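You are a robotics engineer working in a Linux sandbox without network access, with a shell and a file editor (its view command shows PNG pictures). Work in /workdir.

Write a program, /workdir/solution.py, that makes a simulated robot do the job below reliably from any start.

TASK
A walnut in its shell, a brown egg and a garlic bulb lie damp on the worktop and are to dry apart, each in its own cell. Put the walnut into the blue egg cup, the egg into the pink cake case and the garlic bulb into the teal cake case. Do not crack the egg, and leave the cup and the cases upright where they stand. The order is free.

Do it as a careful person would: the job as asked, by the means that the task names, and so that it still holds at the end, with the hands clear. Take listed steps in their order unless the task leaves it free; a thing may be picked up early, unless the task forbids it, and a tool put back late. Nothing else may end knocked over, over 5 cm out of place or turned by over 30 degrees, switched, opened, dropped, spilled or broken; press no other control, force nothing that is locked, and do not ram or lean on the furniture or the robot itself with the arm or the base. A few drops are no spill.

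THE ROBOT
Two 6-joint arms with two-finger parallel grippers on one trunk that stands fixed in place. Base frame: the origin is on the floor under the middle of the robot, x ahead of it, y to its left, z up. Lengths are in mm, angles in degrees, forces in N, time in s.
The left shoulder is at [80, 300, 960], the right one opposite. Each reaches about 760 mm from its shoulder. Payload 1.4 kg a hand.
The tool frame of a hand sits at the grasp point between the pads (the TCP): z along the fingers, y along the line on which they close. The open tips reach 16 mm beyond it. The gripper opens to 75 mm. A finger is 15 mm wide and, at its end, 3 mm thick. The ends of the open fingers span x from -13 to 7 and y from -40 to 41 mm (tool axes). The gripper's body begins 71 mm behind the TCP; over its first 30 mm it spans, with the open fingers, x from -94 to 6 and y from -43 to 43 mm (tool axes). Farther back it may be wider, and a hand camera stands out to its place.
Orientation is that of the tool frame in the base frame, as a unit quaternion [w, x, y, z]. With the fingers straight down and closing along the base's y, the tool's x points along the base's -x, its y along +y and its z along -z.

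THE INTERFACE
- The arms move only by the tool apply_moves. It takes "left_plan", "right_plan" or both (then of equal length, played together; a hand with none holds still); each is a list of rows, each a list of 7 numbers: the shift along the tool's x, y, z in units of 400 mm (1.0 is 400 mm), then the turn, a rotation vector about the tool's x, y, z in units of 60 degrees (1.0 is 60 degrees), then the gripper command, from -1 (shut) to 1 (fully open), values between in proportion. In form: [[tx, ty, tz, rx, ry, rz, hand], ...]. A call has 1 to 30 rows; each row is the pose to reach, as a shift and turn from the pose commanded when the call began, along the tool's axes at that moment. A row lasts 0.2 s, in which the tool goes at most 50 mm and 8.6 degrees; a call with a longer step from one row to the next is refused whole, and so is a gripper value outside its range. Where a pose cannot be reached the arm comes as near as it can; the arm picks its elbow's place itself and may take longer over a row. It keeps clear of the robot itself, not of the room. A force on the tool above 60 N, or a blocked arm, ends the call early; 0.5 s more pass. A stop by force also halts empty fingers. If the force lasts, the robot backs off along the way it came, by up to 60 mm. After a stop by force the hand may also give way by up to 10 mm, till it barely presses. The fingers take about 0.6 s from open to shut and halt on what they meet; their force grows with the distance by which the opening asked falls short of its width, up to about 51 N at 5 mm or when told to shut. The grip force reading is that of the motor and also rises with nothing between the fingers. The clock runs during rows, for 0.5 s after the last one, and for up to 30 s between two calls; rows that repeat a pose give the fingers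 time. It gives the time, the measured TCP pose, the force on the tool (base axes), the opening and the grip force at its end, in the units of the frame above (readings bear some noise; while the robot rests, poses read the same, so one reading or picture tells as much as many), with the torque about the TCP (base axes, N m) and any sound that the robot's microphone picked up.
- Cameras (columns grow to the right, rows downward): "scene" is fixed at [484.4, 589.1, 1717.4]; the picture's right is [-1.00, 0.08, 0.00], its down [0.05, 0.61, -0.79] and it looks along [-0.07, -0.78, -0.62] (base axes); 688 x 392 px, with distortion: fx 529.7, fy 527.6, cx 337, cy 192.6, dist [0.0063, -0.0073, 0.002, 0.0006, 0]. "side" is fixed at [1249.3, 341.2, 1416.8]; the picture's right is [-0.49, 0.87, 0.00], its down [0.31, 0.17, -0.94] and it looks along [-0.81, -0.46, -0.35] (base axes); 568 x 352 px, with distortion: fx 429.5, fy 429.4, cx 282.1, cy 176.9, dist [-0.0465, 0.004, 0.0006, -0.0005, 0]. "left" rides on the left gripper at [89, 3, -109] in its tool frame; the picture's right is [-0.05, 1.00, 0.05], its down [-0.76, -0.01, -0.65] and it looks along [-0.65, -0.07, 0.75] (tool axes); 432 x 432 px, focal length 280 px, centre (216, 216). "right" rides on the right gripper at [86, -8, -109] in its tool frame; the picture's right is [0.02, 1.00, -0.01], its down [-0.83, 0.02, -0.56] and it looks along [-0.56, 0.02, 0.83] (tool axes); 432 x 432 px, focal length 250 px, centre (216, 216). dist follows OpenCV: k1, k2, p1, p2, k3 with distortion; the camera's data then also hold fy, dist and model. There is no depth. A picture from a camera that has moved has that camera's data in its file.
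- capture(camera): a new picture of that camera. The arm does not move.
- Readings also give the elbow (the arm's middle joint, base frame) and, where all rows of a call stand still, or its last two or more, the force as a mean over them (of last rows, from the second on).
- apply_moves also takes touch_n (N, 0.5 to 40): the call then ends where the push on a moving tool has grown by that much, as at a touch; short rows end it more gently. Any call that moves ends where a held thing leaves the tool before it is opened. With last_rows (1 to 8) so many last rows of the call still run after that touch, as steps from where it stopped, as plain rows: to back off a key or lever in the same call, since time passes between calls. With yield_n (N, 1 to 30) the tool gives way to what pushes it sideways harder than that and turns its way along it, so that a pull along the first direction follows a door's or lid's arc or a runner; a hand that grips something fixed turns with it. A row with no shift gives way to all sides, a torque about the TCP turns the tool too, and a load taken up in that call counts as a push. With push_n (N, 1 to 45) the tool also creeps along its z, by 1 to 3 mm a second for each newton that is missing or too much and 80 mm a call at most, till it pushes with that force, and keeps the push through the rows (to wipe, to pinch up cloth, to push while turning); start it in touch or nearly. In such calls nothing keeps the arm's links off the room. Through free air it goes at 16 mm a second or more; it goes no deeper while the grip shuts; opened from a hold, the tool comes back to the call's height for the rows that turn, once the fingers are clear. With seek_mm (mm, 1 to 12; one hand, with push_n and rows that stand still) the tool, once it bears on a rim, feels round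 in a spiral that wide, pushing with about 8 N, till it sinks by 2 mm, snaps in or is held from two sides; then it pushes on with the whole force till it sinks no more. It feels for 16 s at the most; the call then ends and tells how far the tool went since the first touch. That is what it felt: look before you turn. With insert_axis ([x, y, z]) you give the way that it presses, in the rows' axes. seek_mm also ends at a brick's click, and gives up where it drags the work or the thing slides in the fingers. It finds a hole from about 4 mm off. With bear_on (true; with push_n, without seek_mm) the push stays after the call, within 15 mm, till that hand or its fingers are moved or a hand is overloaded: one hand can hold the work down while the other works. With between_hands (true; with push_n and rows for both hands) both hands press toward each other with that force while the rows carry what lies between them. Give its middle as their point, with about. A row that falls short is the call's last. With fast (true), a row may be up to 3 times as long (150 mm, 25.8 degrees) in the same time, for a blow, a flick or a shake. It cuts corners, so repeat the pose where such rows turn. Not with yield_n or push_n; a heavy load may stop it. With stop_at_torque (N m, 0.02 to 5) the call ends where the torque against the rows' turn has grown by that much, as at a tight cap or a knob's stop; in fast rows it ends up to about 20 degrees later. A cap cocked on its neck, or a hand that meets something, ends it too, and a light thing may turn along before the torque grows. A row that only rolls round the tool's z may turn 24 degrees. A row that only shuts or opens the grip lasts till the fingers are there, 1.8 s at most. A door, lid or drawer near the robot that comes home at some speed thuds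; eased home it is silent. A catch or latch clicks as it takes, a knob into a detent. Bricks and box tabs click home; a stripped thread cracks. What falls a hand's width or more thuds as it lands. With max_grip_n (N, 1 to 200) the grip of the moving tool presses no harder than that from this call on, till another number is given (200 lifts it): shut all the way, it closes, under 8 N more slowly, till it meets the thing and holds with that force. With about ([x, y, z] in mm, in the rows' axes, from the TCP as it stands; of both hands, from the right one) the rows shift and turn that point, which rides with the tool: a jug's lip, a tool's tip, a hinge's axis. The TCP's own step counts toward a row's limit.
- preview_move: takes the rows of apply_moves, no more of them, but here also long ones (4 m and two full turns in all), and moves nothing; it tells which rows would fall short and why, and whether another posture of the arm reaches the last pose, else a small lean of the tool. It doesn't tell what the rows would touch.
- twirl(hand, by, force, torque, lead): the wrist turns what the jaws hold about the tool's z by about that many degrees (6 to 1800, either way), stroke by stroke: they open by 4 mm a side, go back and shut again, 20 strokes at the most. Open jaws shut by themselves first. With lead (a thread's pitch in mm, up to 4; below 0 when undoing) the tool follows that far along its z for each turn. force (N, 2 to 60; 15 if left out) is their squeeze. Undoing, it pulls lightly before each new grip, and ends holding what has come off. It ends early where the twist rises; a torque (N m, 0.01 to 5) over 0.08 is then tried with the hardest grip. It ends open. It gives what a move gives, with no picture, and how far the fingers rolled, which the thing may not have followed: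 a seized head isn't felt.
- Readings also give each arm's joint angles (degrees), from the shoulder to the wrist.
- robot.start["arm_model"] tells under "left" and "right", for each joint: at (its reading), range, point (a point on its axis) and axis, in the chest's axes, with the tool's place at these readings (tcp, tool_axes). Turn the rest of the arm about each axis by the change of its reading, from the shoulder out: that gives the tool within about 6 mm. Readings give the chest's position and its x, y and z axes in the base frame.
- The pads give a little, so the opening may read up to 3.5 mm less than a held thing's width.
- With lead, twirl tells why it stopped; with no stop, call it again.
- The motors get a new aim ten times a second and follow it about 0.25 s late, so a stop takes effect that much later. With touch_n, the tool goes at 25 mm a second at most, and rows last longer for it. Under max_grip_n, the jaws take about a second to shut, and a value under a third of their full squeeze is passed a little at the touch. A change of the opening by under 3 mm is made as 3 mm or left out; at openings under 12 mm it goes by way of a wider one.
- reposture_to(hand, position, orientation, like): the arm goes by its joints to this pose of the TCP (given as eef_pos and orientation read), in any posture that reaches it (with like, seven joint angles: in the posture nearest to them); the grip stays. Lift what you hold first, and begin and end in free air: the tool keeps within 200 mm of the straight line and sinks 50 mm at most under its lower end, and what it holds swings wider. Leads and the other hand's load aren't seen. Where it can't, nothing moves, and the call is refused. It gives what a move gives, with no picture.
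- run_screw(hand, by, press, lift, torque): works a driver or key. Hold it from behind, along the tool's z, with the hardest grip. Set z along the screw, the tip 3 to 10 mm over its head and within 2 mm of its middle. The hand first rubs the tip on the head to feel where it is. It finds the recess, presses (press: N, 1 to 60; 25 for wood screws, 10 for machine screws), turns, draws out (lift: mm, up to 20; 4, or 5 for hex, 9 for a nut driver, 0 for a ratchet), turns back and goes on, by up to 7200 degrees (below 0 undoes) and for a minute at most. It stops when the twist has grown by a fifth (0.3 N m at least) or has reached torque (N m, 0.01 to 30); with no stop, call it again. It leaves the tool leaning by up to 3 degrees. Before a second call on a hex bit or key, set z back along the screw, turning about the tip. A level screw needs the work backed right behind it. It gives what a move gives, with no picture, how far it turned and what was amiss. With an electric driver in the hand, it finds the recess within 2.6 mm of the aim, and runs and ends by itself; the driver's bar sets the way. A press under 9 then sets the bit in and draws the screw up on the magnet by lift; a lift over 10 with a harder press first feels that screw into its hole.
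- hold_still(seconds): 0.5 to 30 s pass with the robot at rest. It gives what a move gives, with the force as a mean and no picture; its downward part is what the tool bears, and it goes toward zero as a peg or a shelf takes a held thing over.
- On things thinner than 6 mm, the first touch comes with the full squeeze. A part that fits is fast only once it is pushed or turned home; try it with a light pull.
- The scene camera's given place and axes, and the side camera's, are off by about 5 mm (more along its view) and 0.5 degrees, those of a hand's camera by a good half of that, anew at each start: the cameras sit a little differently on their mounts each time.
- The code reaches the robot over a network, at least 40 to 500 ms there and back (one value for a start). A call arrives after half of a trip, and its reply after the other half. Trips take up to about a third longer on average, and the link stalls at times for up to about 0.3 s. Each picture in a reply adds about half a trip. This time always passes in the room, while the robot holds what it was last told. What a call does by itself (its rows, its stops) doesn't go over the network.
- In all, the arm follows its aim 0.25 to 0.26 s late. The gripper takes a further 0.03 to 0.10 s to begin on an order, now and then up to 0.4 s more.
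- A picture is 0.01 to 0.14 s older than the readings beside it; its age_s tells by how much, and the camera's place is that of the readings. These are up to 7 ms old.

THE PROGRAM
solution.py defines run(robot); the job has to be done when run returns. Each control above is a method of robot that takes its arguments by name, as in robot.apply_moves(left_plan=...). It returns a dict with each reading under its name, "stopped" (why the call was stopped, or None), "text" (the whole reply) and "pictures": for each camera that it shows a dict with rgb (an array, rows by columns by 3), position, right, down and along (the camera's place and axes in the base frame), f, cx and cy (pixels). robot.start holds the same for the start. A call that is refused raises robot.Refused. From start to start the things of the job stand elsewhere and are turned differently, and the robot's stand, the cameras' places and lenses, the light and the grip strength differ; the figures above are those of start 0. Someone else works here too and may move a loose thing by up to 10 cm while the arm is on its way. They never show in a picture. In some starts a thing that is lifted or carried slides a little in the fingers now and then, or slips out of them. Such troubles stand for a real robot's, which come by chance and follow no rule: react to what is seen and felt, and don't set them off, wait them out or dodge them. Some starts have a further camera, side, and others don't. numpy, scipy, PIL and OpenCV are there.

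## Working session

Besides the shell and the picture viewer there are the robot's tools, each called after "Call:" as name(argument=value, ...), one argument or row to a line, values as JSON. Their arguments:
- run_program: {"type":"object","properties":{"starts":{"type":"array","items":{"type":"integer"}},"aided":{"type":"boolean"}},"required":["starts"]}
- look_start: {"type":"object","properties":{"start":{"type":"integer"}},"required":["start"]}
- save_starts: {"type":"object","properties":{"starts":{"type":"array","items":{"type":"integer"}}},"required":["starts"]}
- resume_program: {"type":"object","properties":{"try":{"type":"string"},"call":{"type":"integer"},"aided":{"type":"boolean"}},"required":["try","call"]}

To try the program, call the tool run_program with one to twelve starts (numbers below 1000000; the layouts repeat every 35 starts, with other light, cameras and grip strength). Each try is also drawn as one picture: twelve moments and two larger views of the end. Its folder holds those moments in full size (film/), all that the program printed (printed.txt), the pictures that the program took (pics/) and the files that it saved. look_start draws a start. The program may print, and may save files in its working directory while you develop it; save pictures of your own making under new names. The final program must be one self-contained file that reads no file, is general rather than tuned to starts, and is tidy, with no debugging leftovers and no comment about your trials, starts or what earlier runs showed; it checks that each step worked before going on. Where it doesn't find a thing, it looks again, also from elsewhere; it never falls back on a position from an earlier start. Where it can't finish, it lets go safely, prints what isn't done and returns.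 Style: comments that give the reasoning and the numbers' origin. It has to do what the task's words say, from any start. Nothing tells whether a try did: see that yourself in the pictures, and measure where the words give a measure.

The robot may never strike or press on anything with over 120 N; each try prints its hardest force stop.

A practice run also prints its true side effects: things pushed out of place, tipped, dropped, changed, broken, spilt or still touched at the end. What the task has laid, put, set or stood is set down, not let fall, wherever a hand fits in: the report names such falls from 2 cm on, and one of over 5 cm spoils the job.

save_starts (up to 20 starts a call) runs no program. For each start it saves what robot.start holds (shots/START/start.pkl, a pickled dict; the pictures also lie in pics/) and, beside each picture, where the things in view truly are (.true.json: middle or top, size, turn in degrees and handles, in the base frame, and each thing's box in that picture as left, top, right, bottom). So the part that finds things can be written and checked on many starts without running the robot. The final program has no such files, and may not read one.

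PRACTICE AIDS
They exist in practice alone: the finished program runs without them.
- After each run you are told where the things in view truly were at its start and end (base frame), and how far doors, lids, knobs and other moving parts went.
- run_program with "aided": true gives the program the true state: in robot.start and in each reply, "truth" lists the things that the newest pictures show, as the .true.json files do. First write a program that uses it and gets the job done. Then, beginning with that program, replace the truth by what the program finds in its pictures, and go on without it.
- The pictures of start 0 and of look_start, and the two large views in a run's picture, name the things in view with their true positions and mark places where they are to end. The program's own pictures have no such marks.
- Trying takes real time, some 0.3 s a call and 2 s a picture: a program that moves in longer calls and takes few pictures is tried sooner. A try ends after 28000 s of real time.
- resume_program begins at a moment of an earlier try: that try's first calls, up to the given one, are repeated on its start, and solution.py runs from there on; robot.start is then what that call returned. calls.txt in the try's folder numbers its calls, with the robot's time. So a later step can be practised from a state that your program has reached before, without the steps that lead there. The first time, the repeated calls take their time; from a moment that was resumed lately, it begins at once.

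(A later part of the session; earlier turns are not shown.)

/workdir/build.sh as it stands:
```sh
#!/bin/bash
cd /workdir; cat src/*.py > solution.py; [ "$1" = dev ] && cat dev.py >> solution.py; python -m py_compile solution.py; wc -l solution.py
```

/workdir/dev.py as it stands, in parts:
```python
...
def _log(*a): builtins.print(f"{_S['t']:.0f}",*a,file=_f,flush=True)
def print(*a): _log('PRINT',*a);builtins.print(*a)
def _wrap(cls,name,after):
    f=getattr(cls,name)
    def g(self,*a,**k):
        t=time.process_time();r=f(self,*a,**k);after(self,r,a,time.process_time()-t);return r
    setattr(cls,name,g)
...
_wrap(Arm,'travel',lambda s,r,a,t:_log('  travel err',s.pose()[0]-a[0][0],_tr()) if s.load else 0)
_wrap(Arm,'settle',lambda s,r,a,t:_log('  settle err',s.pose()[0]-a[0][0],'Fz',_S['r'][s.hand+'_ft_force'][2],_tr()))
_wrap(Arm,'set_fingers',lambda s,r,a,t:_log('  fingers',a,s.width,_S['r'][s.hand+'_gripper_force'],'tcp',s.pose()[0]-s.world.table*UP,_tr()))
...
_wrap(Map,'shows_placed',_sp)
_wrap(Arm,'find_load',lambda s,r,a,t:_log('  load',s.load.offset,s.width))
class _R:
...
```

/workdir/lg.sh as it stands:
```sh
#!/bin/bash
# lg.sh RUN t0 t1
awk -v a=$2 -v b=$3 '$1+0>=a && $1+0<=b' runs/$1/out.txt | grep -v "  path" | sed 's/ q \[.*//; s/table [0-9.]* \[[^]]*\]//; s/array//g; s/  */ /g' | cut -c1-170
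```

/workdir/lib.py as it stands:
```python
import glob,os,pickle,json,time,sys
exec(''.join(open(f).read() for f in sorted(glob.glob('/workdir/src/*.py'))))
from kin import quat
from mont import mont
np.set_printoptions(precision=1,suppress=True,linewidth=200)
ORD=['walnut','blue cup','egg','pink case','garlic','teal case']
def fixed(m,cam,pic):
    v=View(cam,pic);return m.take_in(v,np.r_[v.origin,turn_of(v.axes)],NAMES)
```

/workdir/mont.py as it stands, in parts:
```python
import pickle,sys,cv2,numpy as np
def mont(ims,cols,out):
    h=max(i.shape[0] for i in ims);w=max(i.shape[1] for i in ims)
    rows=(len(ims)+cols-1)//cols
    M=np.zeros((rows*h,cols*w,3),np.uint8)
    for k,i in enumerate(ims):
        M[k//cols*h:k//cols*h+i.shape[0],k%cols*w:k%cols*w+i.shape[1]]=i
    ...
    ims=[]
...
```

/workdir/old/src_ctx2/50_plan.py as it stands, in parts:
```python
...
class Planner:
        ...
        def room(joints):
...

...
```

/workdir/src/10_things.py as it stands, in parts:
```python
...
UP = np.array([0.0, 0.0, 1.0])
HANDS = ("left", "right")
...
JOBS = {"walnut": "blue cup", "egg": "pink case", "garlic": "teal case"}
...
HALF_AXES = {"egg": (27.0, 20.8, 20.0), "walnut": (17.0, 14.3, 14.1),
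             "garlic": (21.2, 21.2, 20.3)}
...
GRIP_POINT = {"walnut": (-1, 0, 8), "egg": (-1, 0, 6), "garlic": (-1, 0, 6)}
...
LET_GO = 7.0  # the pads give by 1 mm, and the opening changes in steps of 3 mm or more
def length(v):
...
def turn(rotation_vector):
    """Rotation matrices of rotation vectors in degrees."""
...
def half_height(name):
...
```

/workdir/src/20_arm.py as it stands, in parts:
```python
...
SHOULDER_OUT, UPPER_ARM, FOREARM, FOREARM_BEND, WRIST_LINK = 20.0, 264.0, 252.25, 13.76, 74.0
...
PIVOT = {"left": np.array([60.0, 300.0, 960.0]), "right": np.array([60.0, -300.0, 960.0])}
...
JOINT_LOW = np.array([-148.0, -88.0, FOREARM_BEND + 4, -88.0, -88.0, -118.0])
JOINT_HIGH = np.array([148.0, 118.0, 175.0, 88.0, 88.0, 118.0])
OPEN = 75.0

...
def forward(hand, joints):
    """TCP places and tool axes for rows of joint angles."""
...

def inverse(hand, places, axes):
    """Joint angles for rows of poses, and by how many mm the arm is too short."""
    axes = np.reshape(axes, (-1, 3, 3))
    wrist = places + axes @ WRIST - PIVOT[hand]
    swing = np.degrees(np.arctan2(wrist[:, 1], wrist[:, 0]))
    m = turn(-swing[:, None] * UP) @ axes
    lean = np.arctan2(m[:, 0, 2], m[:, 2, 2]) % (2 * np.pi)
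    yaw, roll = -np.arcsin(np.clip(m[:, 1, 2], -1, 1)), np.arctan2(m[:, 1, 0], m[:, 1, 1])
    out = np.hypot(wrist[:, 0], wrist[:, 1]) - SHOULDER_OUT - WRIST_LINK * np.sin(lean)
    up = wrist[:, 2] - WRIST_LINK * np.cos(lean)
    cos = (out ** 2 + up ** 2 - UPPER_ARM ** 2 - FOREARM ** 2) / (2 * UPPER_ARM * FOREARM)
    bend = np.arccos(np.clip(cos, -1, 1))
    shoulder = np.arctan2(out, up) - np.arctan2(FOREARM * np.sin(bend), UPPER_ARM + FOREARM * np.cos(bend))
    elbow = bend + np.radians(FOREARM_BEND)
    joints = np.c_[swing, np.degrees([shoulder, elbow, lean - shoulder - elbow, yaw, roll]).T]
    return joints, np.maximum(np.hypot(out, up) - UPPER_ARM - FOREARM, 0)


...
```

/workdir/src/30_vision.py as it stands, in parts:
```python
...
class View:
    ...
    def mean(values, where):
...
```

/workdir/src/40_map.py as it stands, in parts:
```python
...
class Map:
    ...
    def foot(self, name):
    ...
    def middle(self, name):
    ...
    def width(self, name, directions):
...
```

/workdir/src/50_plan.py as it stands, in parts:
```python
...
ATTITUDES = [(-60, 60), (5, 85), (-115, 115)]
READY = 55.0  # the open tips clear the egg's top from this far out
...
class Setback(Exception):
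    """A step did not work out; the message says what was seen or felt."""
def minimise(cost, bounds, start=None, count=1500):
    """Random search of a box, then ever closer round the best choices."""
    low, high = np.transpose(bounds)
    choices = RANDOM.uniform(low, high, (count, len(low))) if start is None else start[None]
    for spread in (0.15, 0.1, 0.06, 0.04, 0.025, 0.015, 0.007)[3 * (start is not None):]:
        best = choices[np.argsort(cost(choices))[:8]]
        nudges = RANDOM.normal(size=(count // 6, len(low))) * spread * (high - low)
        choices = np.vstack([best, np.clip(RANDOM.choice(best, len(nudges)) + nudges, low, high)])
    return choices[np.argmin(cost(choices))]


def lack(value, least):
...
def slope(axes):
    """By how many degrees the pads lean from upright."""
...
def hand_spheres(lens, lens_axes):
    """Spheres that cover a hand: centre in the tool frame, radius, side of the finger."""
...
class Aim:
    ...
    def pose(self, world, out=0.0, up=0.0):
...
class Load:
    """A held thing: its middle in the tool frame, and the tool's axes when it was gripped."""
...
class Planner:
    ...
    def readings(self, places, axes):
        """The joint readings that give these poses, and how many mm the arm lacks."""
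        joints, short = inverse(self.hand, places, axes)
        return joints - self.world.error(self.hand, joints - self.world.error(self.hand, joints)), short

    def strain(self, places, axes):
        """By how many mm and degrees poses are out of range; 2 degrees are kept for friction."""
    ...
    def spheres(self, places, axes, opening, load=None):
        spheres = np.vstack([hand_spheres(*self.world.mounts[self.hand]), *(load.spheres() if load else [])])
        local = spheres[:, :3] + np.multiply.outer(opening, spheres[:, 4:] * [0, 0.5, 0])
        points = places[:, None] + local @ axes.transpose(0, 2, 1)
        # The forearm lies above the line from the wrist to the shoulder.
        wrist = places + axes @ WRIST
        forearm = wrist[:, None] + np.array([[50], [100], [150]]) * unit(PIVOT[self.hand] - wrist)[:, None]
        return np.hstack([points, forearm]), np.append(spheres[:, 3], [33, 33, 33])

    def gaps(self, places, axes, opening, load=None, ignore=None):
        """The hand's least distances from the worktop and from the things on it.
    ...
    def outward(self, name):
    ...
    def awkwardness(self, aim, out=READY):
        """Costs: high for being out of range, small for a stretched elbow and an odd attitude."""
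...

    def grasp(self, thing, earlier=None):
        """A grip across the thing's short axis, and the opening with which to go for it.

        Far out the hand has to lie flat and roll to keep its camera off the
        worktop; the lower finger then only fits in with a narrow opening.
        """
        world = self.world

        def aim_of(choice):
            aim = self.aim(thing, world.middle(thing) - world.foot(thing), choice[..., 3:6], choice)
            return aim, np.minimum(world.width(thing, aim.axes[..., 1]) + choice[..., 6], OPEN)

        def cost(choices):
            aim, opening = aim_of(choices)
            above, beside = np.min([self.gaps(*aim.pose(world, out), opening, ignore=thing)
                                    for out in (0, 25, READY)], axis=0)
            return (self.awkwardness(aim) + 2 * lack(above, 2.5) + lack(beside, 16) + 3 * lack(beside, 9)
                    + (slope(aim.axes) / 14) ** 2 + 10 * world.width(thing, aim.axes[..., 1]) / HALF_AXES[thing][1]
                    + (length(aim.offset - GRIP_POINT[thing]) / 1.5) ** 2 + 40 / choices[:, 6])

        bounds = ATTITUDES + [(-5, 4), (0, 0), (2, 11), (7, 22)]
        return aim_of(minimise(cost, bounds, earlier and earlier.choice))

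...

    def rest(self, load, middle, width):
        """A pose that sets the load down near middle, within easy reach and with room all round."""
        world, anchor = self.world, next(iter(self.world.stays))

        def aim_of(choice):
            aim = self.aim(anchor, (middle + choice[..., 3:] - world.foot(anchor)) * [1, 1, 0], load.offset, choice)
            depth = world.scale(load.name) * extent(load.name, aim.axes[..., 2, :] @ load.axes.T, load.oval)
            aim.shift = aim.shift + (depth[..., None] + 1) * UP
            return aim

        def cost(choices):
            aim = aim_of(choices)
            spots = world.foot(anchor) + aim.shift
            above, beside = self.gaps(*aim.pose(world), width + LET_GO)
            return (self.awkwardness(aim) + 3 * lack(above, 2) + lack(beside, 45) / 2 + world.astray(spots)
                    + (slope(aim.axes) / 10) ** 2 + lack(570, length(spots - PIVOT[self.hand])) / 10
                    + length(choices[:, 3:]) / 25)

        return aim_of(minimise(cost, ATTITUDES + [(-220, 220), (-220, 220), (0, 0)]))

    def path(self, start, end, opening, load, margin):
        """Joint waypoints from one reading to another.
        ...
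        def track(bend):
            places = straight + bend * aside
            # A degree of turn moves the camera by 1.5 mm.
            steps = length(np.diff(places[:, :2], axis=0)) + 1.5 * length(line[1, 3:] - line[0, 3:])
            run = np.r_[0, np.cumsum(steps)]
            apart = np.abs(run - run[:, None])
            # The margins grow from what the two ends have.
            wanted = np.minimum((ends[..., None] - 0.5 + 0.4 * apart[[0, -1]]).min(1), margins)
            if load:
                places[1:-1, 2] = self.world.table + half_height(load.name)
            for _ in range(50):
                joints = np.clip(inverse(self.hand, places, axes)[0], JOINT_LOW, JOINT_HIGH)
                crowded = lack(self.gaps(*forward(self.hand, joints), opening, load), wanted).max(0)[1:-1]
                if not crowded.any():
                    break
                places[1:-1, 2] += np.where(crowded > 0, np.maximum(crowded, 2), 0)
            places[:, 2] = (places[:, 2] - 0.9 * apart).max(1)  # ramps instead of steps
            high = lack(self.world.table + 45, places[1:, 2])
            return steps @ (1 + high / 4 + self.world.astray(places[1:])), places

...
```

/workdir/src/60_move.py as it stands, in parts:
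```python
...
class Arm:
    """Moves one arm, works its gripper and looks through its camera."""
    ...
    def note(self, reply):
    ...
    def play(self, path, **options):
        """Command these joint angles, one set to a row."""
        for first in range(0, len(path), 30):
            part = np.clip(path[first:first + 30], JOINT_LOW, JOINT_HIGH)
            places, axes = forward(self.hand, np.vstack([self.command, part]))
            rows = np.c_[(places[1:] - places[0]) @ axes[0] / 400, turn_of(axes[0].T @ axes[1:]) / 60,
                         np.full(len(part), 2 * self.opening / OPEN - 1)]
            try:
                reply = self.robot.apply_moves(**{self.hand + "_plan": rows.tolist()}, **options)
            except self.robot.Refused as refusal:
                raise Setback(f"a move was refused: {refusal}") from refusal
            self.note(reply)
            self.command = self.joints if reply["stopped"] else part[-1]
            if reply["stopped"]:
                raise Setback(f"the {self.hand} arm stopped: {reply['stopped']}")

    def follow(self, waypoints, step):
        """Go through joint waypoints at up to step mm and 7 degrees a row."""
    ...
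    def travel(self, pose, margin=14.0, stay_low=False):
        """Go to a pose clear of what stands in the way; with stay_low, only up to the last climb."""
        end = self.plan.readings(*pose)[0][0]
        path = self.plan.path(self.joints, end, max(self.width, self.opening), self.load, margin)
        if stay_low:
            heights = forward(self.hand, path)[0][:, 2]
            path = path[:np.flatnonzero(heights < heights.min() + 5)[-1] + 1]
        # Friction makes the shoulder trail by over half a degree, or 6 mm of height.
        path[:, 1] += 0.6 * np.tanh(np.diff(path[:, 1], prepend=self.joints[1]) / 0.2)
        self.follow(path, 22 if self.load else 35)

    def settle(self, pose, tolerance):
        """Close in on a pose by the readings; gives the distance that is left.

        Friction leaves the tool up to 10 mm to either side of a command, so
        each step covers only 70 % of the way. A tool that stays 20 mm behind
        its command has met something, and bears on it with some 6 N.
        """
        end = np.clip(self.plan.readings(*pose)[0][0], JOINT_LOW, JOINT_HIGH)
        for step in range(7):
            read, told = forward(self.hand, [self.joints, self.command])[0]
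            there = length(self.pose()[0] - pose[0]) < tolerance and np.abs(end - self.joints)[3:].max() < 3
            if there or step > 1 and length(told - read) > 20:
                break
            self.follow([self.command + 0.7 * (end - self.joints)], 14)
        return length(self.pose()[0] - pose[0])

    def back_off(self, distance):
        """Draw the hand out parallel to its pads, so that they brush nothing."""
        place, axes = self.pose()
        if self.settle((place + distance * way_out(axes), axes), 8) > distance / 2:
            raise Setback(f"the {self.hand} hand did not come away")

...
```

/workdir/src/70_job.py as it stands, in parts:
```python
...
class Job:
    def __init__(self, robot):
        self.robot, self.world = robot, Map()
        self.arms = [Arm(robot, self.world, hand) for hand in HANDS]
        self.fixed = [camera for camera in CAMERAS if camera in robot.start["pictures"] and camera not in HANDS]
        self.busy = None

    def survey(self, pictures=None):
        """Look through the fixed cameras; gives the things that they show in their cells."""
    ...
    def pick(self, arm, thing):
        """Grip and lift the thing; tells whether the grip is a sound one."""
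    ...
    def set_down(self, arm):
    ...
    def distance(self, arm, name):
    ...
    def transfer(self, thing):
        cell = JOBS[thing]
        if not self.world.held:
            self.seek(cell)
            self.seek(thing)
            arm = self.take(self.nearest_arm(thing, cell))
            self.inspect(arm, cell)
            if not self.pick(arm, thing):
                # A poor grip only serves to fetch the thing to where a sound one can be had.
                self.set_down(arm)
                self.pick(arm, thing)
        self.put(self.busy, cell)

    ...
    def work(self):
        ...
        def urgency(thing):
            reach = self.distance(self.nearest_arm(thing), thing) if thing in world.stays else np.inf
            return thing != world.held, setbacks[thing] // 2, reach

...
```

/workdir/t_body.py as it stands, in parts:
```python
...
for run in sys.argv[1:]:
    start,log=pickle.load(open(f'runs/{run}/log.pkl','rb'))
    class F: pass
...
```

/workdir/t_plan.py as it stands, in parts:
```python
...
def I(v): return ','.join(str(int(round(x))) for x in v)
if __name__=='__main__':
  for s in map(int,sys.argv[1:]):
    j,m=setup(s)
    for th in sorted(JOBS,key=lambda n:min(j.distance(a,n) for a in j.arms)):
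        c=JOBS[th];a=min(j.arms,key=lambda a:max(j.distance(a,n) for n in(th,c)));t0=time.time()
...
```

```bash
cd /workdir && grep -n "PRINT" runs/012_start16/out.txt | head -8 | cut -c1-60; ./lg.sh 012_start16 46 150 | grep -v "VIEW.*\.\.\.\.\.\. *$" | grep -v "PLAN look"
```

```text
112:140 PRINT the fingers shut to 0 mm on the walnut, not to
134:174 PRINT the hand did not get down to the walnut
156:205 PRINT the hand did not get down to the walnut
177:242 PRINT the hand did not get down to the walnut
198:272 PRINT the hand did not get down to the walnut
219:311 PRINT the hand did not get down to the walnut
241:325 PRINT the egg is not seen in the pink case
256:345 PRINT the egg is nowhere to be seen
48 VIEW 15 right wbe... 
48 PLAN grasp egg right r 674 [ 5.6 53.8 -1.4 -1.3 0. 6.9 16.1] slope 1 w 67.2 strain [0.] gaps [ 5.6 17. ]
51 VIEW 16 right wbe... 
51 PLAN grasp egg right r 676 [ 5.2 54.4 -2.1 -1.4 0. 6.2 16.9] slope 2 w 68.0 strain [0.] gaps [ 3.5 16.8]
53 settle err [-2.4 -0.8 3.1] Fz -0.7 
55 settle err [-1.3 0.1 -0.9] Fz -3.6 
55 VIEW 17 right .be... 
58 settle err [-0.5 -1.5 2.3] Fz 1.2 
58 VIEW 18 right .be... 
64 settle err [ 0.4 -0.1 -2. ] Fz -0.8 
66 fingers (0,) 49.9 12.0 tcp [ 705.3 -122.8 21.9] egg@715,-124,20/1
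69 settle err [-1.2 -0.6 -1.7] Fz -1.5 egg@710,-125,29/1
69 load [ 1.8 0. -0.8] 49.9
69 VIEW 19 right .b.... 
69 PLAN rest pink case right r 569 [ 5.4 33.3 -0.2 -76.8 -86.6 0. ] slope 0 w 56.9 strain [0.] gaps [ 6. 45.]
69 carry [10 11 11 11 12 12 12 12 12 12 12 12 11] 0.0s
72 travel err [ 0.8 2.7 -8. ] egg@634,-212,20/21
72 settle err [-0.2 0.8 0.6] Fz 2.0 egg@633,-213,20/21
74 fingers (56.9,) 57.1 0.0 tcp [ 623.3 -208.6 22. ] egg@635,-215,19/24
75 fingers (53.9,) 54.0 0.1 tcp [ 623.4 -209. 22.1] egg@635,-213,19/25
77 settle err [ 1.4 -1. -4.4] Fz -3.6 
79 VIEW 20 right ..ep.. {'egg': ([ 629.8, -208.9])} 
79 PLAN grasp egg right r 577 [-19.4 32.3 17.4 -0.8 0. 6. 22. ] slope 9 w 69.5 strain [0.] gaps [ 2.9 37. ]
82 VIEW 21 right w.e... 
82 PLAN grasp egg right r 579 [-23.6 33.6 15.1 -1.1 0. 6. 22. ] slope 8 w 66.5 strain [0.] gaps [ 3.4 31.2]
84 settle err [-1.5 -1.1 -1. ] Fz -1.2 
86 settle err [-1. -0.9 -0.4] Fz 3.3 
86 VIEW 22 right ..e... 
89 settle err [ 0.4 -0.8 -1.8] Fz -2.0 
89 VIEW 23 right ..e... 
90 settle err [-0.5 -0.7 1.1] Fz 0.4 
92 fingers (0,) 42.0 14.6 tcp [ 628.8 -208.2 23.8] egg@635,-214,19/25
96 settle err [-0.8 -0.4 -1.7] Fz -2.5 egg@630,-214,27/25
96 load [-0.1 0. 3. ] 42.0
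96 PLAN release pink case right r 507 [ 0.2 51. 0.1 43.6 0. ] slope 0 w 49.0 strain [0.] gaps [31.4 2.7]
96 carry [10 11 11 11 12 12 12 12 30 38 46 45 35] 0.0s
98 travel err [ 3.9 -80.3 -27.1] egg@542,-211,27/20
98 load [-0.4 0. 3.8] 42.0
98 VIEW 25 right ...p.. egg@542,-210,27/20
98 PLAN release pink case right r 507 [-0.4 49.5 0.1 43.2 0.1] slope 0 w 49.0 strain [0.] gaps [31.1 2.5]
98 carry [12 19 27 34 37 41 44 46 44 44 43 38 35] 0.0s
100 travel err [-1.2 -5.1 -6.4] egg@538,-133,50/22
100 load [1.7 0. 3.5] 42.0
100 VIEW 26 right ...p.. 
100 PLAN release pink case right r 507 [ 3. 48.4 -0.1 42. 0. ] slope 0 w 49.0 strain [0.] gaps [31.2 2.5]
101 settle err [-2.2 -0.1 0.9] Fz -0.5 egg@539,-127,52/22
104 settle err [-0.4 0.3 -0. ] Fz -0.8 egg@540,-126,44/22
106 fingers (49.0,) 49.0 0.2 tcp [ 533.3 -123.7 45.4] egg@539,-129,27/18 case@536,-129,15/0
107 fingers (45.8,) 45.8 0.1 tcp [ 533.5 -123.6 45.6] egg@538,-128,27/18 case@536,-128,15/0
109 settle err [ 4.8 0.6 -4. ] Fz -4.3 case@536,-127,15/0
109 FILLED right egg True 1.0
113 VIEW 28 right wb.... 
121 VIEW 29 right wb.... 
121 PLAN grasp walnut right r 774 [-13. 74.3 63. -0.1 0. 10.6 11.2] slope 59 w 39.4 strain [0.] gaps [-9.3 -4.2]
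128 VIEW 30 right wb.... 
128 PLAN grasp walnut right r 774 [-13.1 74.3 62.3 0.8 0. 11. 11.7] slope 58 w 39.8 strain [0.] gaps [-9. -3.3]
129 settle err [-3.1 0.7 3.9] Fz 0.3 
132 settle err [-0.7 -1.9 2.2] Fz 1.0 
132 VIEW 31 right w..... 
134 settle err [ 0.1 -1.6 8.3] Fz 2.5 lnut@800,-47,14/3
134 VIEW 32 right w..... 
136 settle err [ 2.5 -3.3 9. ] Fz 8.9 lnut@806,-42,14/0
140 fingers (0,) 0.0 0.2 tcp [785.2 -51.6 25.9] lnut@810,-37,14/0
140 PRINT the fingers shut to 0 mm on the walnut, not to 28
141 fingers (12.0,) 12.0 0.0 tcp [785.4 -51.2 26.4] 
143 settle err [ 3.1 3.2 -22.4] Fz 2.5 
147 VIEW 33 scene wb.... {'walnut': ([807.4, -33.9])} 
147 FILLED scene egg True 0.89
147 FILLED scene garlic True 0.78
147 VIEW 34 side wb.... 
147 FILLED side egg True 1.0
147 FILLED side garlic True 0.89
```

View /workdir/runs/012_start16/film.png

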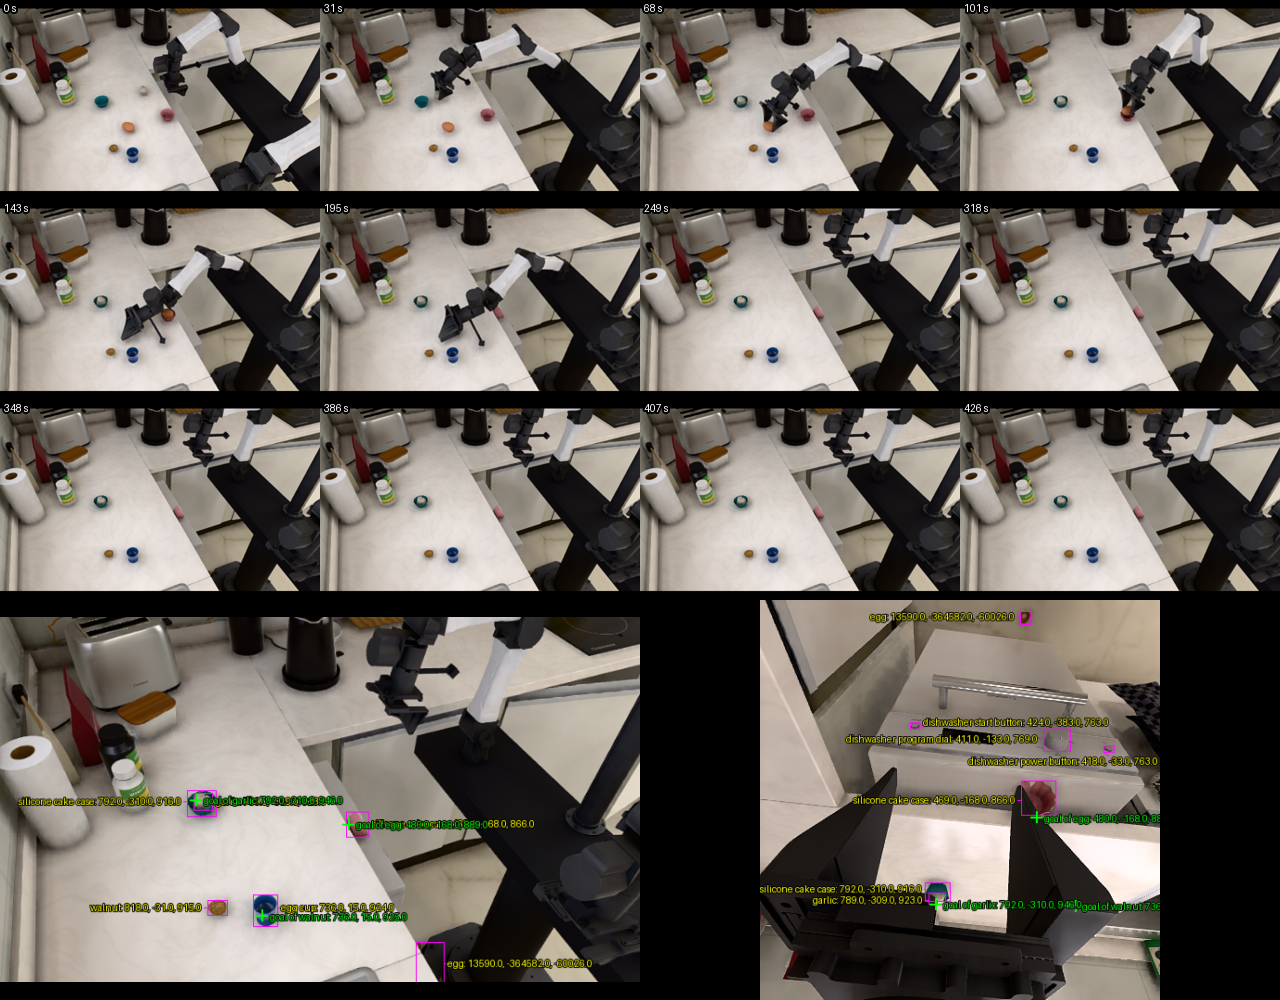

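```bash
cd /workdir && for d in 012_start26 012_start10 012_start3; do t=$(grep "PLAN release teal" runs/$d/out.txt | tail -1 | cut -d' ' -f1); echo $d; ./lg.sh $d $((t-1)) $((t+14)) | grep -v "VIEW\|look"; done; grep -h "travel err" runs/012*/out.txt | sed 's/.*\[//; s/\].*//' | awk '{ if ($1*$1+$2*$2<400) printf "%s ", $3}'; echo;  grep -h -A1 "carry" runs/012*/out.txt | grep travel | awk -F'[][]' '{split($2,a," "); if (a[1]*a[1]+a[2]*a[2]>400) print $3}' | sed 's/@.*,/ /; s/\/.*//' | tr '\n' ' '
```

```text
012_start26
44 travel err [-3.8 -3. 2.5] rlic@810,286,82/49
44 load [-2.7 0. 4.3] 39.6
44 PLAN release teal case left r 759 [-5.6 77.5 31. 66. 2.5] slope 30 w 46.6 strain [0.] gaps [ 2.4 14.1]
47 settle err [ -3.6 -0.1 -23.1] Fz 4.5 rlic@817,289,55/48
56 settle err [ 0.1 0.1 -0.9] Fz -0.4 rlic@819,290,68/50
57 fingers (46.6,) 46.6 0.1 tcp [814.1 294.9 63.8] rlic@824,307,22/68 case@826,308,15/0
58 fingers (43.4,) 43.6 0.0 tcp [814.8 295.3 72.4] 
012_start10
36 travel err [-1.8 1.4 -2.8] rlic@801,-363,59/45
36 load [-3.3 0. 2.4] 38.0
36 PLAN release teal case right r 748 [ 5.9 73.1 -31.1 57. 1.8] slope 30 w 45.0 strain [0.] gaps [2.7 6. ]
39 settle err [ -1.6 1.5 -10.4] Fz 3.3 rlic@806,-365,45/48
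40 settle err [-0.9 -0.8 -3.1] Fz 4.0 rlic@809,-366,46/49
42 fingers (45.0,) 44.8 0.1 tcp [ 802.7 -370.1 55.8] rlic@816,-369,23/0 case@813,-368,15/0
43 fingers (41.599999999999994,) 41.8 0.1 tcp [ 802.1 -369.4 56.2] rlic@816,-370,23/2 case@813,-370,15/0
47 settle err [ 1.2 1.1 -6.3] Fz -0.5 rlic@816,-361,23/0 case@814,-362,15/0
47 FILLED right garlic True 0.62
50 FILLED right garlic True 1.0
012_start3
36 travel err [-1.8 -0.8 0.5] rlic@759,-194,59/32
36 load [ 0.7 -0. 7.1] 44.0
36 PLAN release teal case right r 708 [-3.3 63.6 -9.2 43. 0.7] slope 8 w 51.0 strain [0.] gaps [2.7 2.6]
38 settle err [ 0.3 -1.1 -0.4] Fz 0.4 rlic@764,-196,54/33
45 settle err [0.4 1. 3.1] Fz -1.2 rlic@764,-193,50/33 case@763,-193,16/0
46 fingers (51.0,) 51.2 0.0 tcp [ 755.2 -196.9 50. ] rlic@764,-190,25/47 case@762,-193,16/0
47 fingers (48.0,) 48.1 0.1 tcp [ 755.9 -196.9 59.8] 
50 settle err [ 1.3 0.1 -0.7] Fz 2.9 
50 FILLED right garlic True 1.0
-2.8 -6.8 0.3 -5.1 -7.5 -6.1 -8. -6.4 2.5 -5.1 -8.9 0.5 6.9 0.8 1.2 
 rlic 25  lnut 24  egg 30  rlic 23  egg 27  rlic 27  lnut 28  egg 29  rlic 30  lnut 23  egg 25 
```

```bash
cd /workdir && cat > t_set.py <<'EOF'
from lib import *
def seq(run,hand='right'):
    start,log=pickle.load(open(f'runs/{run}/log.pkl','rb'))
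    class F: pass
    r=F();r.start=start;a=Job(r).arms[HANDS.index(hand)];cmd=a.joints.copy();out=[]
    for k,kw,rep in log:
        if k!='apply_moves' or hand+'_plan' not in kw: continue
        (p,),(A,)=forward(hand,cmd);rows=np.array(kw[hand+'_plan']);row=rows[-1]
        new=inverse(hand,p+A@row[:3]*400,A@turn(row[3:6]*60))[0][0];q0=a.joints.copy();a.note(rep)
        out.append((rep,len(rows),cmd,new,q0,a.joints.copy()));cmd=a.joints.copy() if rep['stopped'] else new
    return out
if __name__=='__main__':
    np.set_printoptions(precision=2);h=sys.argv[4] if len(sys.argv)>4 else 'right'
    for rep,n,c0,c1,q0,q1 in seq(sys.argv[1],h):
        t=rep['time']
        if float(sys.argv[2])<=t<=float(sys.argv[3]):
            print(f'{t:.1f}',n,'c',c1[1:4],'q-c',(q1-c1)[1:4],'zc',round(forward(h,c1)[0][0,2],1),'z',round(forward(h,q1)[0][0,2],1),'F',rep[h+'_ft_force'],'reach' in rep['text'] and 'REACH' or '')
EOF
python t_set.py 012_start26 40 63 left; echo; python t_set.py 012_start3 34 50; echo;  python t_set.py 012_start10 34 44
```

```text
40.8 9 c [50.4  59.01 15.2 ] q-c [-0.57  0.65  0.66] zc 932.3 z 931.6 F [-10.4, 0.6, -1.5] 
43.7 6 c [73.09 22.52  7.55] q-c [-1.39  1.28  1.13] zc 980.5 z 983.0 F [-10.8, 0.0, 0.0] 
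46.0 3 c [77.28 19.03  8.6 ] q-c [-1.95  2.72 -1.6 ] zc 952.1 z 960.7 F [0.6, -0.9, 0.9] 
47.2 1 c [79.28 17.76 11.14] q-c [-1.94 -0.03 -0.93] zc 927.2 z 955.7 F [-4.5, -1.1, 4.5] 
48.4 1 c [77.97 19.74  8.34] q-c [ 0.54 -4.32  2.2 ] zc 938.3 z 958.6 F [-0.3, -1.1, 2.2] 
49.6 1 c [75.85 23.34  5.3 ] q-c [-0.07 -1.98  0.79] zc 947.3 z 961.8 F [3.4, -1.4, 2.8] 
50.7 1 c [75.64 22.79  5.38] q-c [-0.23 -0.46 -0.27] zc 954.2 z 962.3 F [-7.6, -1.3, 0.5] 
52.0 1 c [75.69 21.55  6.15] q-c [-0.54  1.01 -1.03] zc 960.8 z 963.6 F [3.2, -1.3, 0.0] 
53.1 1 c [75.92 20.16  6.91] q-c [-0.86  1.58 -0.16] zc 966.5 z 965.2 F [-6.8, 0.0, 0.1] 
54.6 1 c [76.22 19.34  6.53] q-c [-1.16  3.29 -1.44] zc 971.1 z 964.5 F [8.4, -0.6, -1.4] 
55.8 1 c [76.52 17.9   7.31] q-c [-1.3   3.47 -1.7 ] zc 976.1 z 970.8 F [-0.8, -0.5, -0.4] 
57.2 1 c [76.52 17.9   7.31] q-c [-1.37  3.57 -1.71] zc 976.1 z 970.9 F [-0.8, -0.8, -1.1] 
58.4 1 c [76.52 17.9   7.31] q-c [-0.57  0.6  -0.23] zc 976.1 z 979.5 F [-2.9, -1.2, 1.0] 
60.1 3 c [62.1  40.99 -1.33] q-c [1.14 1.33 0.1 ] zc 999.7 z 974.2 F [9.0, 0.4, -2.3] 
61.5 2 c [56.58 47.41 -4.15] q-c [ 0.82 -0.3   0.29] zc 1025.4 z 1016.7 F [14.2, -0.4, 1.7] 
62.6 1 c [55.15 50.48 -5.13] q-c [ 1.01 -0.29  0.48] zc 1021.1 z 1009.3 F [14.6, 0.0, 0.6] 

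35.8 5 c [63.94 28.75 23.68] q-c [-0.59  0.84  0.07] zc 978.6 z 978.9 F [2.7, 1.2, 1.5] 
36.8 1 c [65.18 27.34 23.5 ] q-c [-0.63  0.3   0.22] zc 975.5 z 979.9 F [-9.1, -2.1, -0.2] 
37.6 1 c [65.75 26.98 23.51] q-c [-0.46 -0.58  0.81] zc 971.6 z 978.8 F [4.1, 0.6, 0.3] 
38.5 1 c [65.8  27.49 23.1 ] q-c [-0.62  0.14  0.25] zc 968.5 z 973.9 F [2.2, -0.6, 0.4] 
39.5 1 c [65.3  29.48 21.65] q-c [-0.11  0.13  0.38] zc 963.9 z 962.9 F [11.5, 2.2, 1.2] 
40.4 1 c [64.8  30.09 21.12] q-c [ 0.39 -0.25  0.26] zc 967.0 z 963.4 F [10.8, 0.5, 0.4] 
41.2 1 c [64.3  30.54 21.05] q-c [ 0.85 -0.94  1.09] zc 969.7 z 963.2 F [-12.5, -2.7, -2.4] 
42.0 1 c [63.82 31.15 20.44] q-c [ 1.07 -0.92  1.01] zc 972.6 z 963.6 F [10.9, 1.4, 0.3] 
42.9 1 c [63.53 31.32 20.31] q-c [ 0.92 -0.06  0.55] zc 975.2 z 962.9 F [11.3, 1.1, 0.3] 
43.8 1 c [63.54 30.77 20.6 ] q-c [0.64 0.73 0.03] zc 978.3 z 965.0 F [-10.2, -1.2, -3.0] 
44.6 1 c [63.74 30.06 21.05] q-c [ 0.73 -0.04  0.36] zc 980.0 z 970.4 F [-3.1, -0.7, -1.2] 
46.0 1 c [63.74 30.06 21.05] q-c [ 0.34  0.8  -0.26] zc 980.0 z 970.6 F [3.8, 0.3, 0.6] 
47.4 1 c [63.74 30.06 21.05] q-c [ 0.45 -1.14  0.89] zc 980.0 z 980.4 F [3.1, 0.2, -0.5] 
48.6 3 c [55.95 38.17 20.76] q-c [ 1.27 -1.49  1.07] zc 1009.5 z 1002.6 F [12.0, 1.5, 1.5] 
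49.6 2 c [53.03 40.86 20.55] q-c [ 1.55 -1.64  0.89] zc 1023.0 z 1014.9 F [9.0, 0.8, 2.2] 

36.1 15 c [70.56 24.44  9.49] q-c [ 0.33 -0.91  1.58] zc 987.8 z 984.9 F [-12.5, 1.4, -1.3] 
37.5 2 c [75.12 19.93 11.  ] q-c [ 0.34 -2.86  2.33] zc 962.8 z 972.9 F [-3.0, -0.1, 0.8] 
38.6 2 c [76.26 20.41 10.68] q-c [ 0.12 -3.95  1.67] zc 946.0 z 970.5 F [-1.2, 0.1, 3.3] 
39.5 1 c [74.41 24.48  7.5 ] q-c [ 0.38 -4.38  2.06] zc 948.3 z 971.6 F [2.5, -0.4, 1.5] 
40.4 1 c [73.67 26.01  6.27] q-c [-0.12 -3.    1.46] zc 949.9 z 970.8 F [-0.7, 1.6, 4.0] 
42.0 1 c [73.67 26.01  6.27] q-c [-0.09 -3.27  0.91] zc 949.9 z 974.7 F [-4.9, 0.2, 0.7] 
43.4 1 c [73.67 26.01  6.27] q-c [-0.35 -3.02  1.12] zc 949.9 z 975.1 F [-3.9, 0.4, -1.4] 
```

```bash
cd /workdir && cat > t_ff.py <<'EOF'
from lib import *
np.set_printoptions(precision=2)
D=[]
for k,run in enumerate(sorted(os.listdir('runs'))):
  if run[:3] in sys.argv[1:] and not run.endswith('t16'):
    start,log=pickle.load(open(f'runs/{run}/log.pkl','rb'))
    class F: pass
    r=F();r.start=start
    for a in Job(r).arms:
      hand=a.hand;cmd=a.joints.copy()
      for kk,kw,rep in log:
        if kk!='apply_moves' or hand+'_plan' not in kw: continue
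        (p,),(A,)=forward(hand,cmd);rows=np.array(kw[hand+'_plan'])
        C=np.vstack([cmd,inverse(hand,p+rows[:,:3]@A.T*400,A@turn(rows[:,3:6]*60))[0]]);a.note(rep);cmd=a.joints.copy() if rep['stopped'] else C[-1]
        if len(rows)>2 and not rep['stopped'] and C[-1,2]>28:
            P=forward(hand,[a.joints,cmd])[0];rad=length((P[1]-PIVOT[hand])[:2])
            if rad>330: D.append((k,rad,P[0,2]-P[1,2],*(C[-1]-C[-2])[1:4],*(C[-2]-C[-3])[1:4],*(a.joints-cmd)[1:4]))
D=np.array(D);print(len(D),'z err',D[:,2].mean(),D[:,2].std())
for v0 in (.3,1,2):
  X=np.c_[np.ones(len(D)),np.tanh(D[:,3:6]/v0)]*D[:,1:2]*np.pi/180
  for cols in ([0,1],[0,1,2],[0,1,2,3]):
    B=np.linalg.lstsq(X[:,cols],D[:,2],rcond=None)[0];R=D[:,2]-X[:,cols]@B;print(v0,B,R.std().round(2),np.percentile(R,[2,98]))
print([round(R[D[:,0]==k].mean(),1) for k in np.unique(D[:,0])])
EOF
python t_ff.py 009 010 012
```

```text
264 z err -1.8909671496845883 5.79205892391052
0.3 [-0.2   0.56] 3.48 [-6.99  6.54]
0.3 [-0.16  0.68  0.25] 2.99 [-6.29  7.1 ]
0.3 [-0.16  0.69  0.25  0.  ] 2.99 [-6.26  7.11]
1 [-0.2   0.61] 4.0 [-8.09  8.61]
1 [-0.15  0.89  0.41] 3.26 [-7.17  7.44]
1 [-0.15  0.88  0.41 -0.01] 3.26 [-7.13  7.37]
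2 [-0.2   0.66] 4.41 [-8.92  9.44]
2 [-0.16  1.16  0.61] 3.64 [-7.84  7.9 ]
2 [-0.17  1.09  0.54 -0.07] 3.62 [-8.14  7.56]
[np.float64(-0.8), np.float64(0.2), np.float64(-0.2), np.float64(-0.6), np.float64(0.3), np.float64(0.5), np.float64(0.7), np.float64(-0.1), np.float64(1.5), np.float64(-0.1), np.float64(-0.6), np.float64(-0.0)]
```

```bash
cd /workdir && cat > ed.py <<'EOF'
import os
os.chdir('/workdir')
def sub(path, a, b):
    s=open(path).read(); assert s.count(a)==1,(path,a,s.count(a)); open(path,'w').write(s.replace(a,b))
def between(path,a,b,new):
    s=open(path).read(); i=s.index(a); j=s.index(b,i); open(path,'w').write(s[:i]+new+s[j:])
EOF
python - <<'EOF'
from ed import *
sub('src/20_arm.py','''def inverse(hand, places, axes):
    """Joint angles for rows of poses, and by how many mm the arm is too short."""''','''def inverse(hand, places, axes, least_bend=0.0):
    """Joint angles for rows of poses, and by how many mm the arm is too short."""''')
sub('src/20_arm.py','''    bend = np.arccos(np.clip(cos, -1, 1))
    shoulder = np.arctan2(out, up) - np.arctan2(FOREARM * np.sin(bend), UPPER_ARM + FOREARM * np.cos(bend))''','''    bend = np.maximum(np.arccos(np.clip(cos, -1, 1)), np.radians(least_bend))
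    span = FOREARM * np.sin(bend), UPPER_ARM + FOREARM * np.cos(bend)
    shoulder = np.arctan2(out, up) - np.arctan2(*span)''')
sub('src/20_arm.py','''np.maximum(np.hypot(out, up) - UPPER_ARM - FOREARM, 0)''','''np.hypot(out, up) - np.hypot(*span)''')
sub('src/20_arm.py','''OPEN = 75.0''','''LEAST_BEND = 10.0  # a straighter elbow gains under 2 mm, and its angle goes wild
OPEN = 75.0''')
sub('src/50_plan.py','''        joints, short = inverse(self.hand, places, axes)
''','''        joints, short = inverse(self.hand, places, axes, LEAST_BEND)
''')
sub('src/50_plan.py','''np.clip(inverse(self.hand, places, axes)[0]''','''np.clip(inverse(self.hand, places, axes, LEAST_BEND)[0]''')
between('src/50_plan.py','    def grasp(self','    def rest(self','''    def room(self, aim, opening, ignore):
        """The least gaps on the way in to the aim."""
        return np.min([self.gaps(*aim.pose(self.world, out), opening, ignore=ignore)
                       for out in (0, 25, READY)], axis=0)

    def check(self, aim, opening, ignore):
        """Refuse an aim that is merely the least bad one."""
        if self.strain(*aim.pose(self.world)) > 3:
            raise Setback(f"the {aim.name} is beyond the {self.hand} arm's reach")
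        if np.any(self.room(aim, opening, ignore)[:, 0] < (-3, 4)):
            raise Setback(f"there is no room for the hand at the {aim.name}")

    def grasp(self, thing, earlier=None):
        """A grip across the thing's short axis, and the opening with which to go for it.

        Far out the hand has to lie flat and roll to keep its camera off the
        worktop. The lower finger then only fits in close beside the thing, so
        the play at each pad is chosen too.
        """
        world = self.world

        def aim_of(choice):
            x, z, first_play, second_play = choice[..., 3:].T
            offset = np.stack([x, (first_play - second_play) / 2, z], -1)
            aim = self.aim(thing, world.middle(thing) - world.foot(thing), offset, choice)
            return aim, np.minimum(world.width(thing, aim.axes[..., 1]) + first_play + second_play, OPEN)

        def cost(choices):
            aim, opening = aim_of(choices)
            above, beside = self.room(aim, opening, thing)
            return (self.awkwardness(aim) + 2 * lack(above, 2.5) + 10 * lack(above, 0)
                    + lack(beside, 16) + 3 * lack(beside, 9) + (slope(aim.axes) / 14) ** 2
                    + 10 * world.width(thing, aim.axes[..., 1]) / HALF_AXES[thing][1]
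                    + (length(aim.offset - GRIP_POINT[thing]) / 1.5) ** 2 + (15 / choices[:, 5:]).sum(1))

        bounds = ATTITUDES + [(-5, 7), (2, 11), (2, 11), (2, 11)]
        aim, opening = aim_of(minimise(cost, bounds, earlier and earlier.choice))
        self.check(aim, opening, thing)
        return aim, opening

    def release(self, load, cell, width, earlier=None):
        """The lowest pose over the cell's middle with the fingers 2.5 mm clear of its rim."""
        def aim_of(choice):
            aim = self.aim(cell, choice[..., 3:4] * UP - choice[..., 4:] * self.outward(cell), load.offset, choice)
            # From between leaning pads the thing rolls off the lower one, by 5 mm at 30 degrees.
            aim.shift = aim.shift - 12 * aim.axes[..., 2, 1:2] * aim.axes[..., 1] * [1, 1, 0]
            return aim

        def cost(choices):
            aim = aim_of(choices)
            height, short = choices[:, 3:].T
            gap = self.gaps(*aim.pose(self.world), width + LET_GO).min(0)
            return (self.awkwardness(aim) + 8 * lack(gap, 2.5) + lack(self.room(aim, width + LET_GO, cell)[1], 14)
                    + lack(choices[:, 1], 28) + (slope(aim.axes) / 26) ** 4
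                    + height / 2 + lack(55, height) + (short / 2.5) ** 2)

        rim = 2 * half_height(cell)
        aim = aim_of(minimise(cost, ATTITUDES + [(rim + 6, rim + 38), (0, 8)], earlier and earlier.choice))
        self.check(aim, width + LET_GO, cell)
        return aim

''')
sub('src/50_plan.py','''        spheres = np.vstack([hand_spheres(''','''        places, axes = np.reshape(places, (-1, 3)), np.reshape(axes, (-1, 3, 3))
        spheres = np.vstack([hand_spheres(''')
sub('src/50_plan.py','''    for spread in (0.15, 0.1, 0.06, 0.04, 0.025, 0.015, 0.007)[3 * (start is not None):]:''','''    for spread in np.geomspace(0.15 if start is None else 0.04, 0.006, 10):''')
sub('src/60_move.py','''        # Friction makes the shoulder trail by over half a degree, or 6 mm of height.
        path[:, 1] += 0.6 * np.tanh(np.diff(path[:, 1], prepend=self.joints[1]) / 0.2)
''','''        # The shoulder makes up for its own friction, the elbow's and the arm's
        # sag, which together would cost up to 10 mm of height.
        path[:, 1] += np.tanh(np.diff(path, axis=0, prepend=[self.joints])[:, 1:3] / 0.1) @ [0.68, 0.25] - 0.16
''')
between('src/60_move.py','    def settle(self','    def back_off(self','''    def settle(self, pose, tolerance):
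        """Close in on a pose by the readings; gives the distance that is left.

        Friction leaves the tool up to 10 mm to either side of a command, so
        each step covers only 70 % of the way. A tool that stays 20 mm above
        its command has met something, and bears on it with some 6 N.
        """
        end = np.clip(self.plan.readings(*pose)[0][0], JOINT_LOW, JOINT_HIGH)
        for count in range(8):
            places = forward(self.hand, [self.joints, self.command, end])[0] - PIVOT[self.hand]
            (read, told, goal), reach, step = places, length(places[:, :2]), end - self.joints
            upright = max(abs(step[1:4].sum()), *np.abs(step[4:])) < 2.5
            if upright and length(goal - read) < tolerance or count > 1 and read[2] - told[2] > 20:
                break
            # Each joint that moves adds its scatter, so mere height is left to the shoulder.
            if upright and abs(reach[2] - reach[0]) < 0.7 * tolerance:
                step[1:4] = np.degrees((read[2] - goal[2]) / reach[0]), 0, 0
            self.follow([self.command + 0.7 * step], 14)
        return length(self.pose()[0] - pose[0])

''')
sub('src/70_job.py','''            if not self.pick(arm, thing):
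                # A poor grip only serves to fetch the thing to where a sound one can be had.
                self.set_down(arm)
                self.pick(arm, thing)
''','''            if not self.pick(arm, thing) and thing not in self.fetched:
                # A poor grip only serves to fetch the thing to where a sound one can be had.
                self.fetched.add(thing)
                return self.set_down(arm)
''')
sub('src/70_job.py','''        self.busy = None

''','''        self.busy, self.fetched = None, set()

''')
sub('src/70_job.py','''            return thing != world.held, setbacks[thing] // 2, reach''','''            # Far things go first: the wrist then lies too low to clear a filled cell.
            return thing != world.held, setbacks[thing], reach < 670, reach''')
sub('dev.py','''_wrap(Arm,'find_load',''','''_lg=Arm.let_go
def _let(s):
    T=_S['truth'];L=s.load;c=JOBS[L.name]
    if T and L.name in s.world.placed:
        p,A=s.pose();f=s.world.foot(c);near=lambda k,x:min((np.array(t['centre']) for t in T if t['name'] in k),key=lambda v:length(v-x),default=x*0)
        o=s.plan.outward(c);B=np.array([o,np.cross(UP,o),UP]);d=near((L.name,),p)-near(('egg cup','silicone cake case'),f)*[1,1,0]-_S['z']*UP
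        _log('REL',L.name,'true',B@d,'est-true',B@(p+A@L.offset-f-d),'first-true',B@(p+A@L.first-f-d))
    _lg(s)
Arm.let_go=_let
_li=Load.__init__
def _li2(s,*a): _li(s,*a);s.first=s.offset.copy()
Load.__init__=_li2
_wrap(Arm,'find_load',''')
sub('t_plan.py',"key=lambda n:min(j.distance(a,n) for a in j.arms))","key=lambda n:(lambda r:(r<670,r))(min(j.distance(a,n) for a in j.arms)))")
sub('t_plan.py',"if __name__=='__main__':","Planner.check=lambda *a:0\nif __name__=='__main__':")
EOF
./build.sh dev; python t_plan.py 3 10 14 16 20 23 26 31 34 | cut -c1-220
```

```text
1345 solution.py
3 egg r 715 [-4,61,38,5,9,5,8] sl32 st0 gap 1,15 w41 REST 570 [-9,37,1,-173,38,0] sl0 st0 gap 15,45 high 47mm max 25 | 553 [-4,44,0,37,0] sl0 st0 gap 31,3 high 71mm max 45 0.2
10 egg r 738 [9,65,-40,4,10,4,4] sl36 st-0 gap 1,56 w41 REST 569 [-7,33,3,-161,-81,0] sl2 st0 gap 17,46 high 0mm max 14 | 524 [1,37,0,36,0] sl0 st0 gap 31,3 high 71mm max 46 0.2
10 gar r 465 [0,32,0,-1,6,11,11] sl0 st0 gap 9,82 w42  | 754 [11,75,-36,54,1] sl35 st0 gap 3,3 high 76mm max 45 0.2
14 wal r 715 [4,59,-30,4,10,3,3] sl26 st0 gap 1,58 w33 REST 568 [-4,31,1,-118,-119,0] sl0 st0 gap 10,45 high 0mm max 12 | 521 [2,45,0,54,0] sl0 st0 gap 49,3 high 78mm max 61 0.2
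16 egg r 679 [7,56,3,-1,6,8,7] sl2 st-0 gap 3,16 w51 REST 569 [-12,31,8,-96,-79,0] sl4 st0 gap 8,45 high 0mm max 13 | 507 [0,30,0,42,0] sl0 st0 gap 31,3 high 76mm max 45 0.2
16 wal r 778 [-14,75,64,5,11,2,9] sl60 st4 gap -4,-1 w29 REST 568 [-3,32,4,-174,-171,0] sl2 st0 gap 12,45 high 0mm max 14 | 742 [17,73,-23,52,2] sl22 st0 gap 3,3 high 97mm max 62 0.2
20 wal l 704 [-11,58,23,3,10,6,7] sl19 st0 gap 1,38 w33 REST 569 [10,35,1,-197,-67,0] sl1 st0 gap 10,45 high 0mm max 19 | 554 [0,38,0,54,0] sl0 st0 gap 49,3 high 80mm max 63 0.3
23 egg r 736 [15,65,-37,2,10,5,2] sl33 st0 gap 0,62 w45 REST 569 [-1,33,-1,-150,-86,0] sl1 st0 gap 15,45 high 0mm max 12 | 505 [0,32,0,38,0] sl0 st0 gap 31,3 high 74mm max 44 0.2
26 gar l 517 [-2,33,0,-1,6,11,11] sl0 st0 gap 9,112 w42  | 754 [-3,75,36,55,5] sl35 st0 gap 3,4 high 68mm max 46 0.2
26 wal l 631 [-25,47,5,-1,8,9,9] sl3 st0 gap 3,58 w31  | 464 [22,28,-41,52,6] sl18 st-0 gap 36,2 high 79mm max 62 0.2
31 wal r 745 [9,67,-47,6,11,7,2] sl42 st0 gap -1,39 w29 REST 569 [-9,34,2,-173,-37,0] sl1 st0 gap 12,45 high 0mm max 13 | 559 [2,42,0,52,0] sl0 st0 gap 49,3 high 77mm max 62 0.2
34 egg l 692 [-10,56,17,0,8,5,5] sl14 st0 gap 2,65 w53 REST 570 [-10,34,-3,-105,-88,0] sl2 st0 gap 11,45 high 0mm max 13 | 380 [2,36,0,40,0] sl0 st0 gap 31,3 high 79mm max 46 0.2
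```

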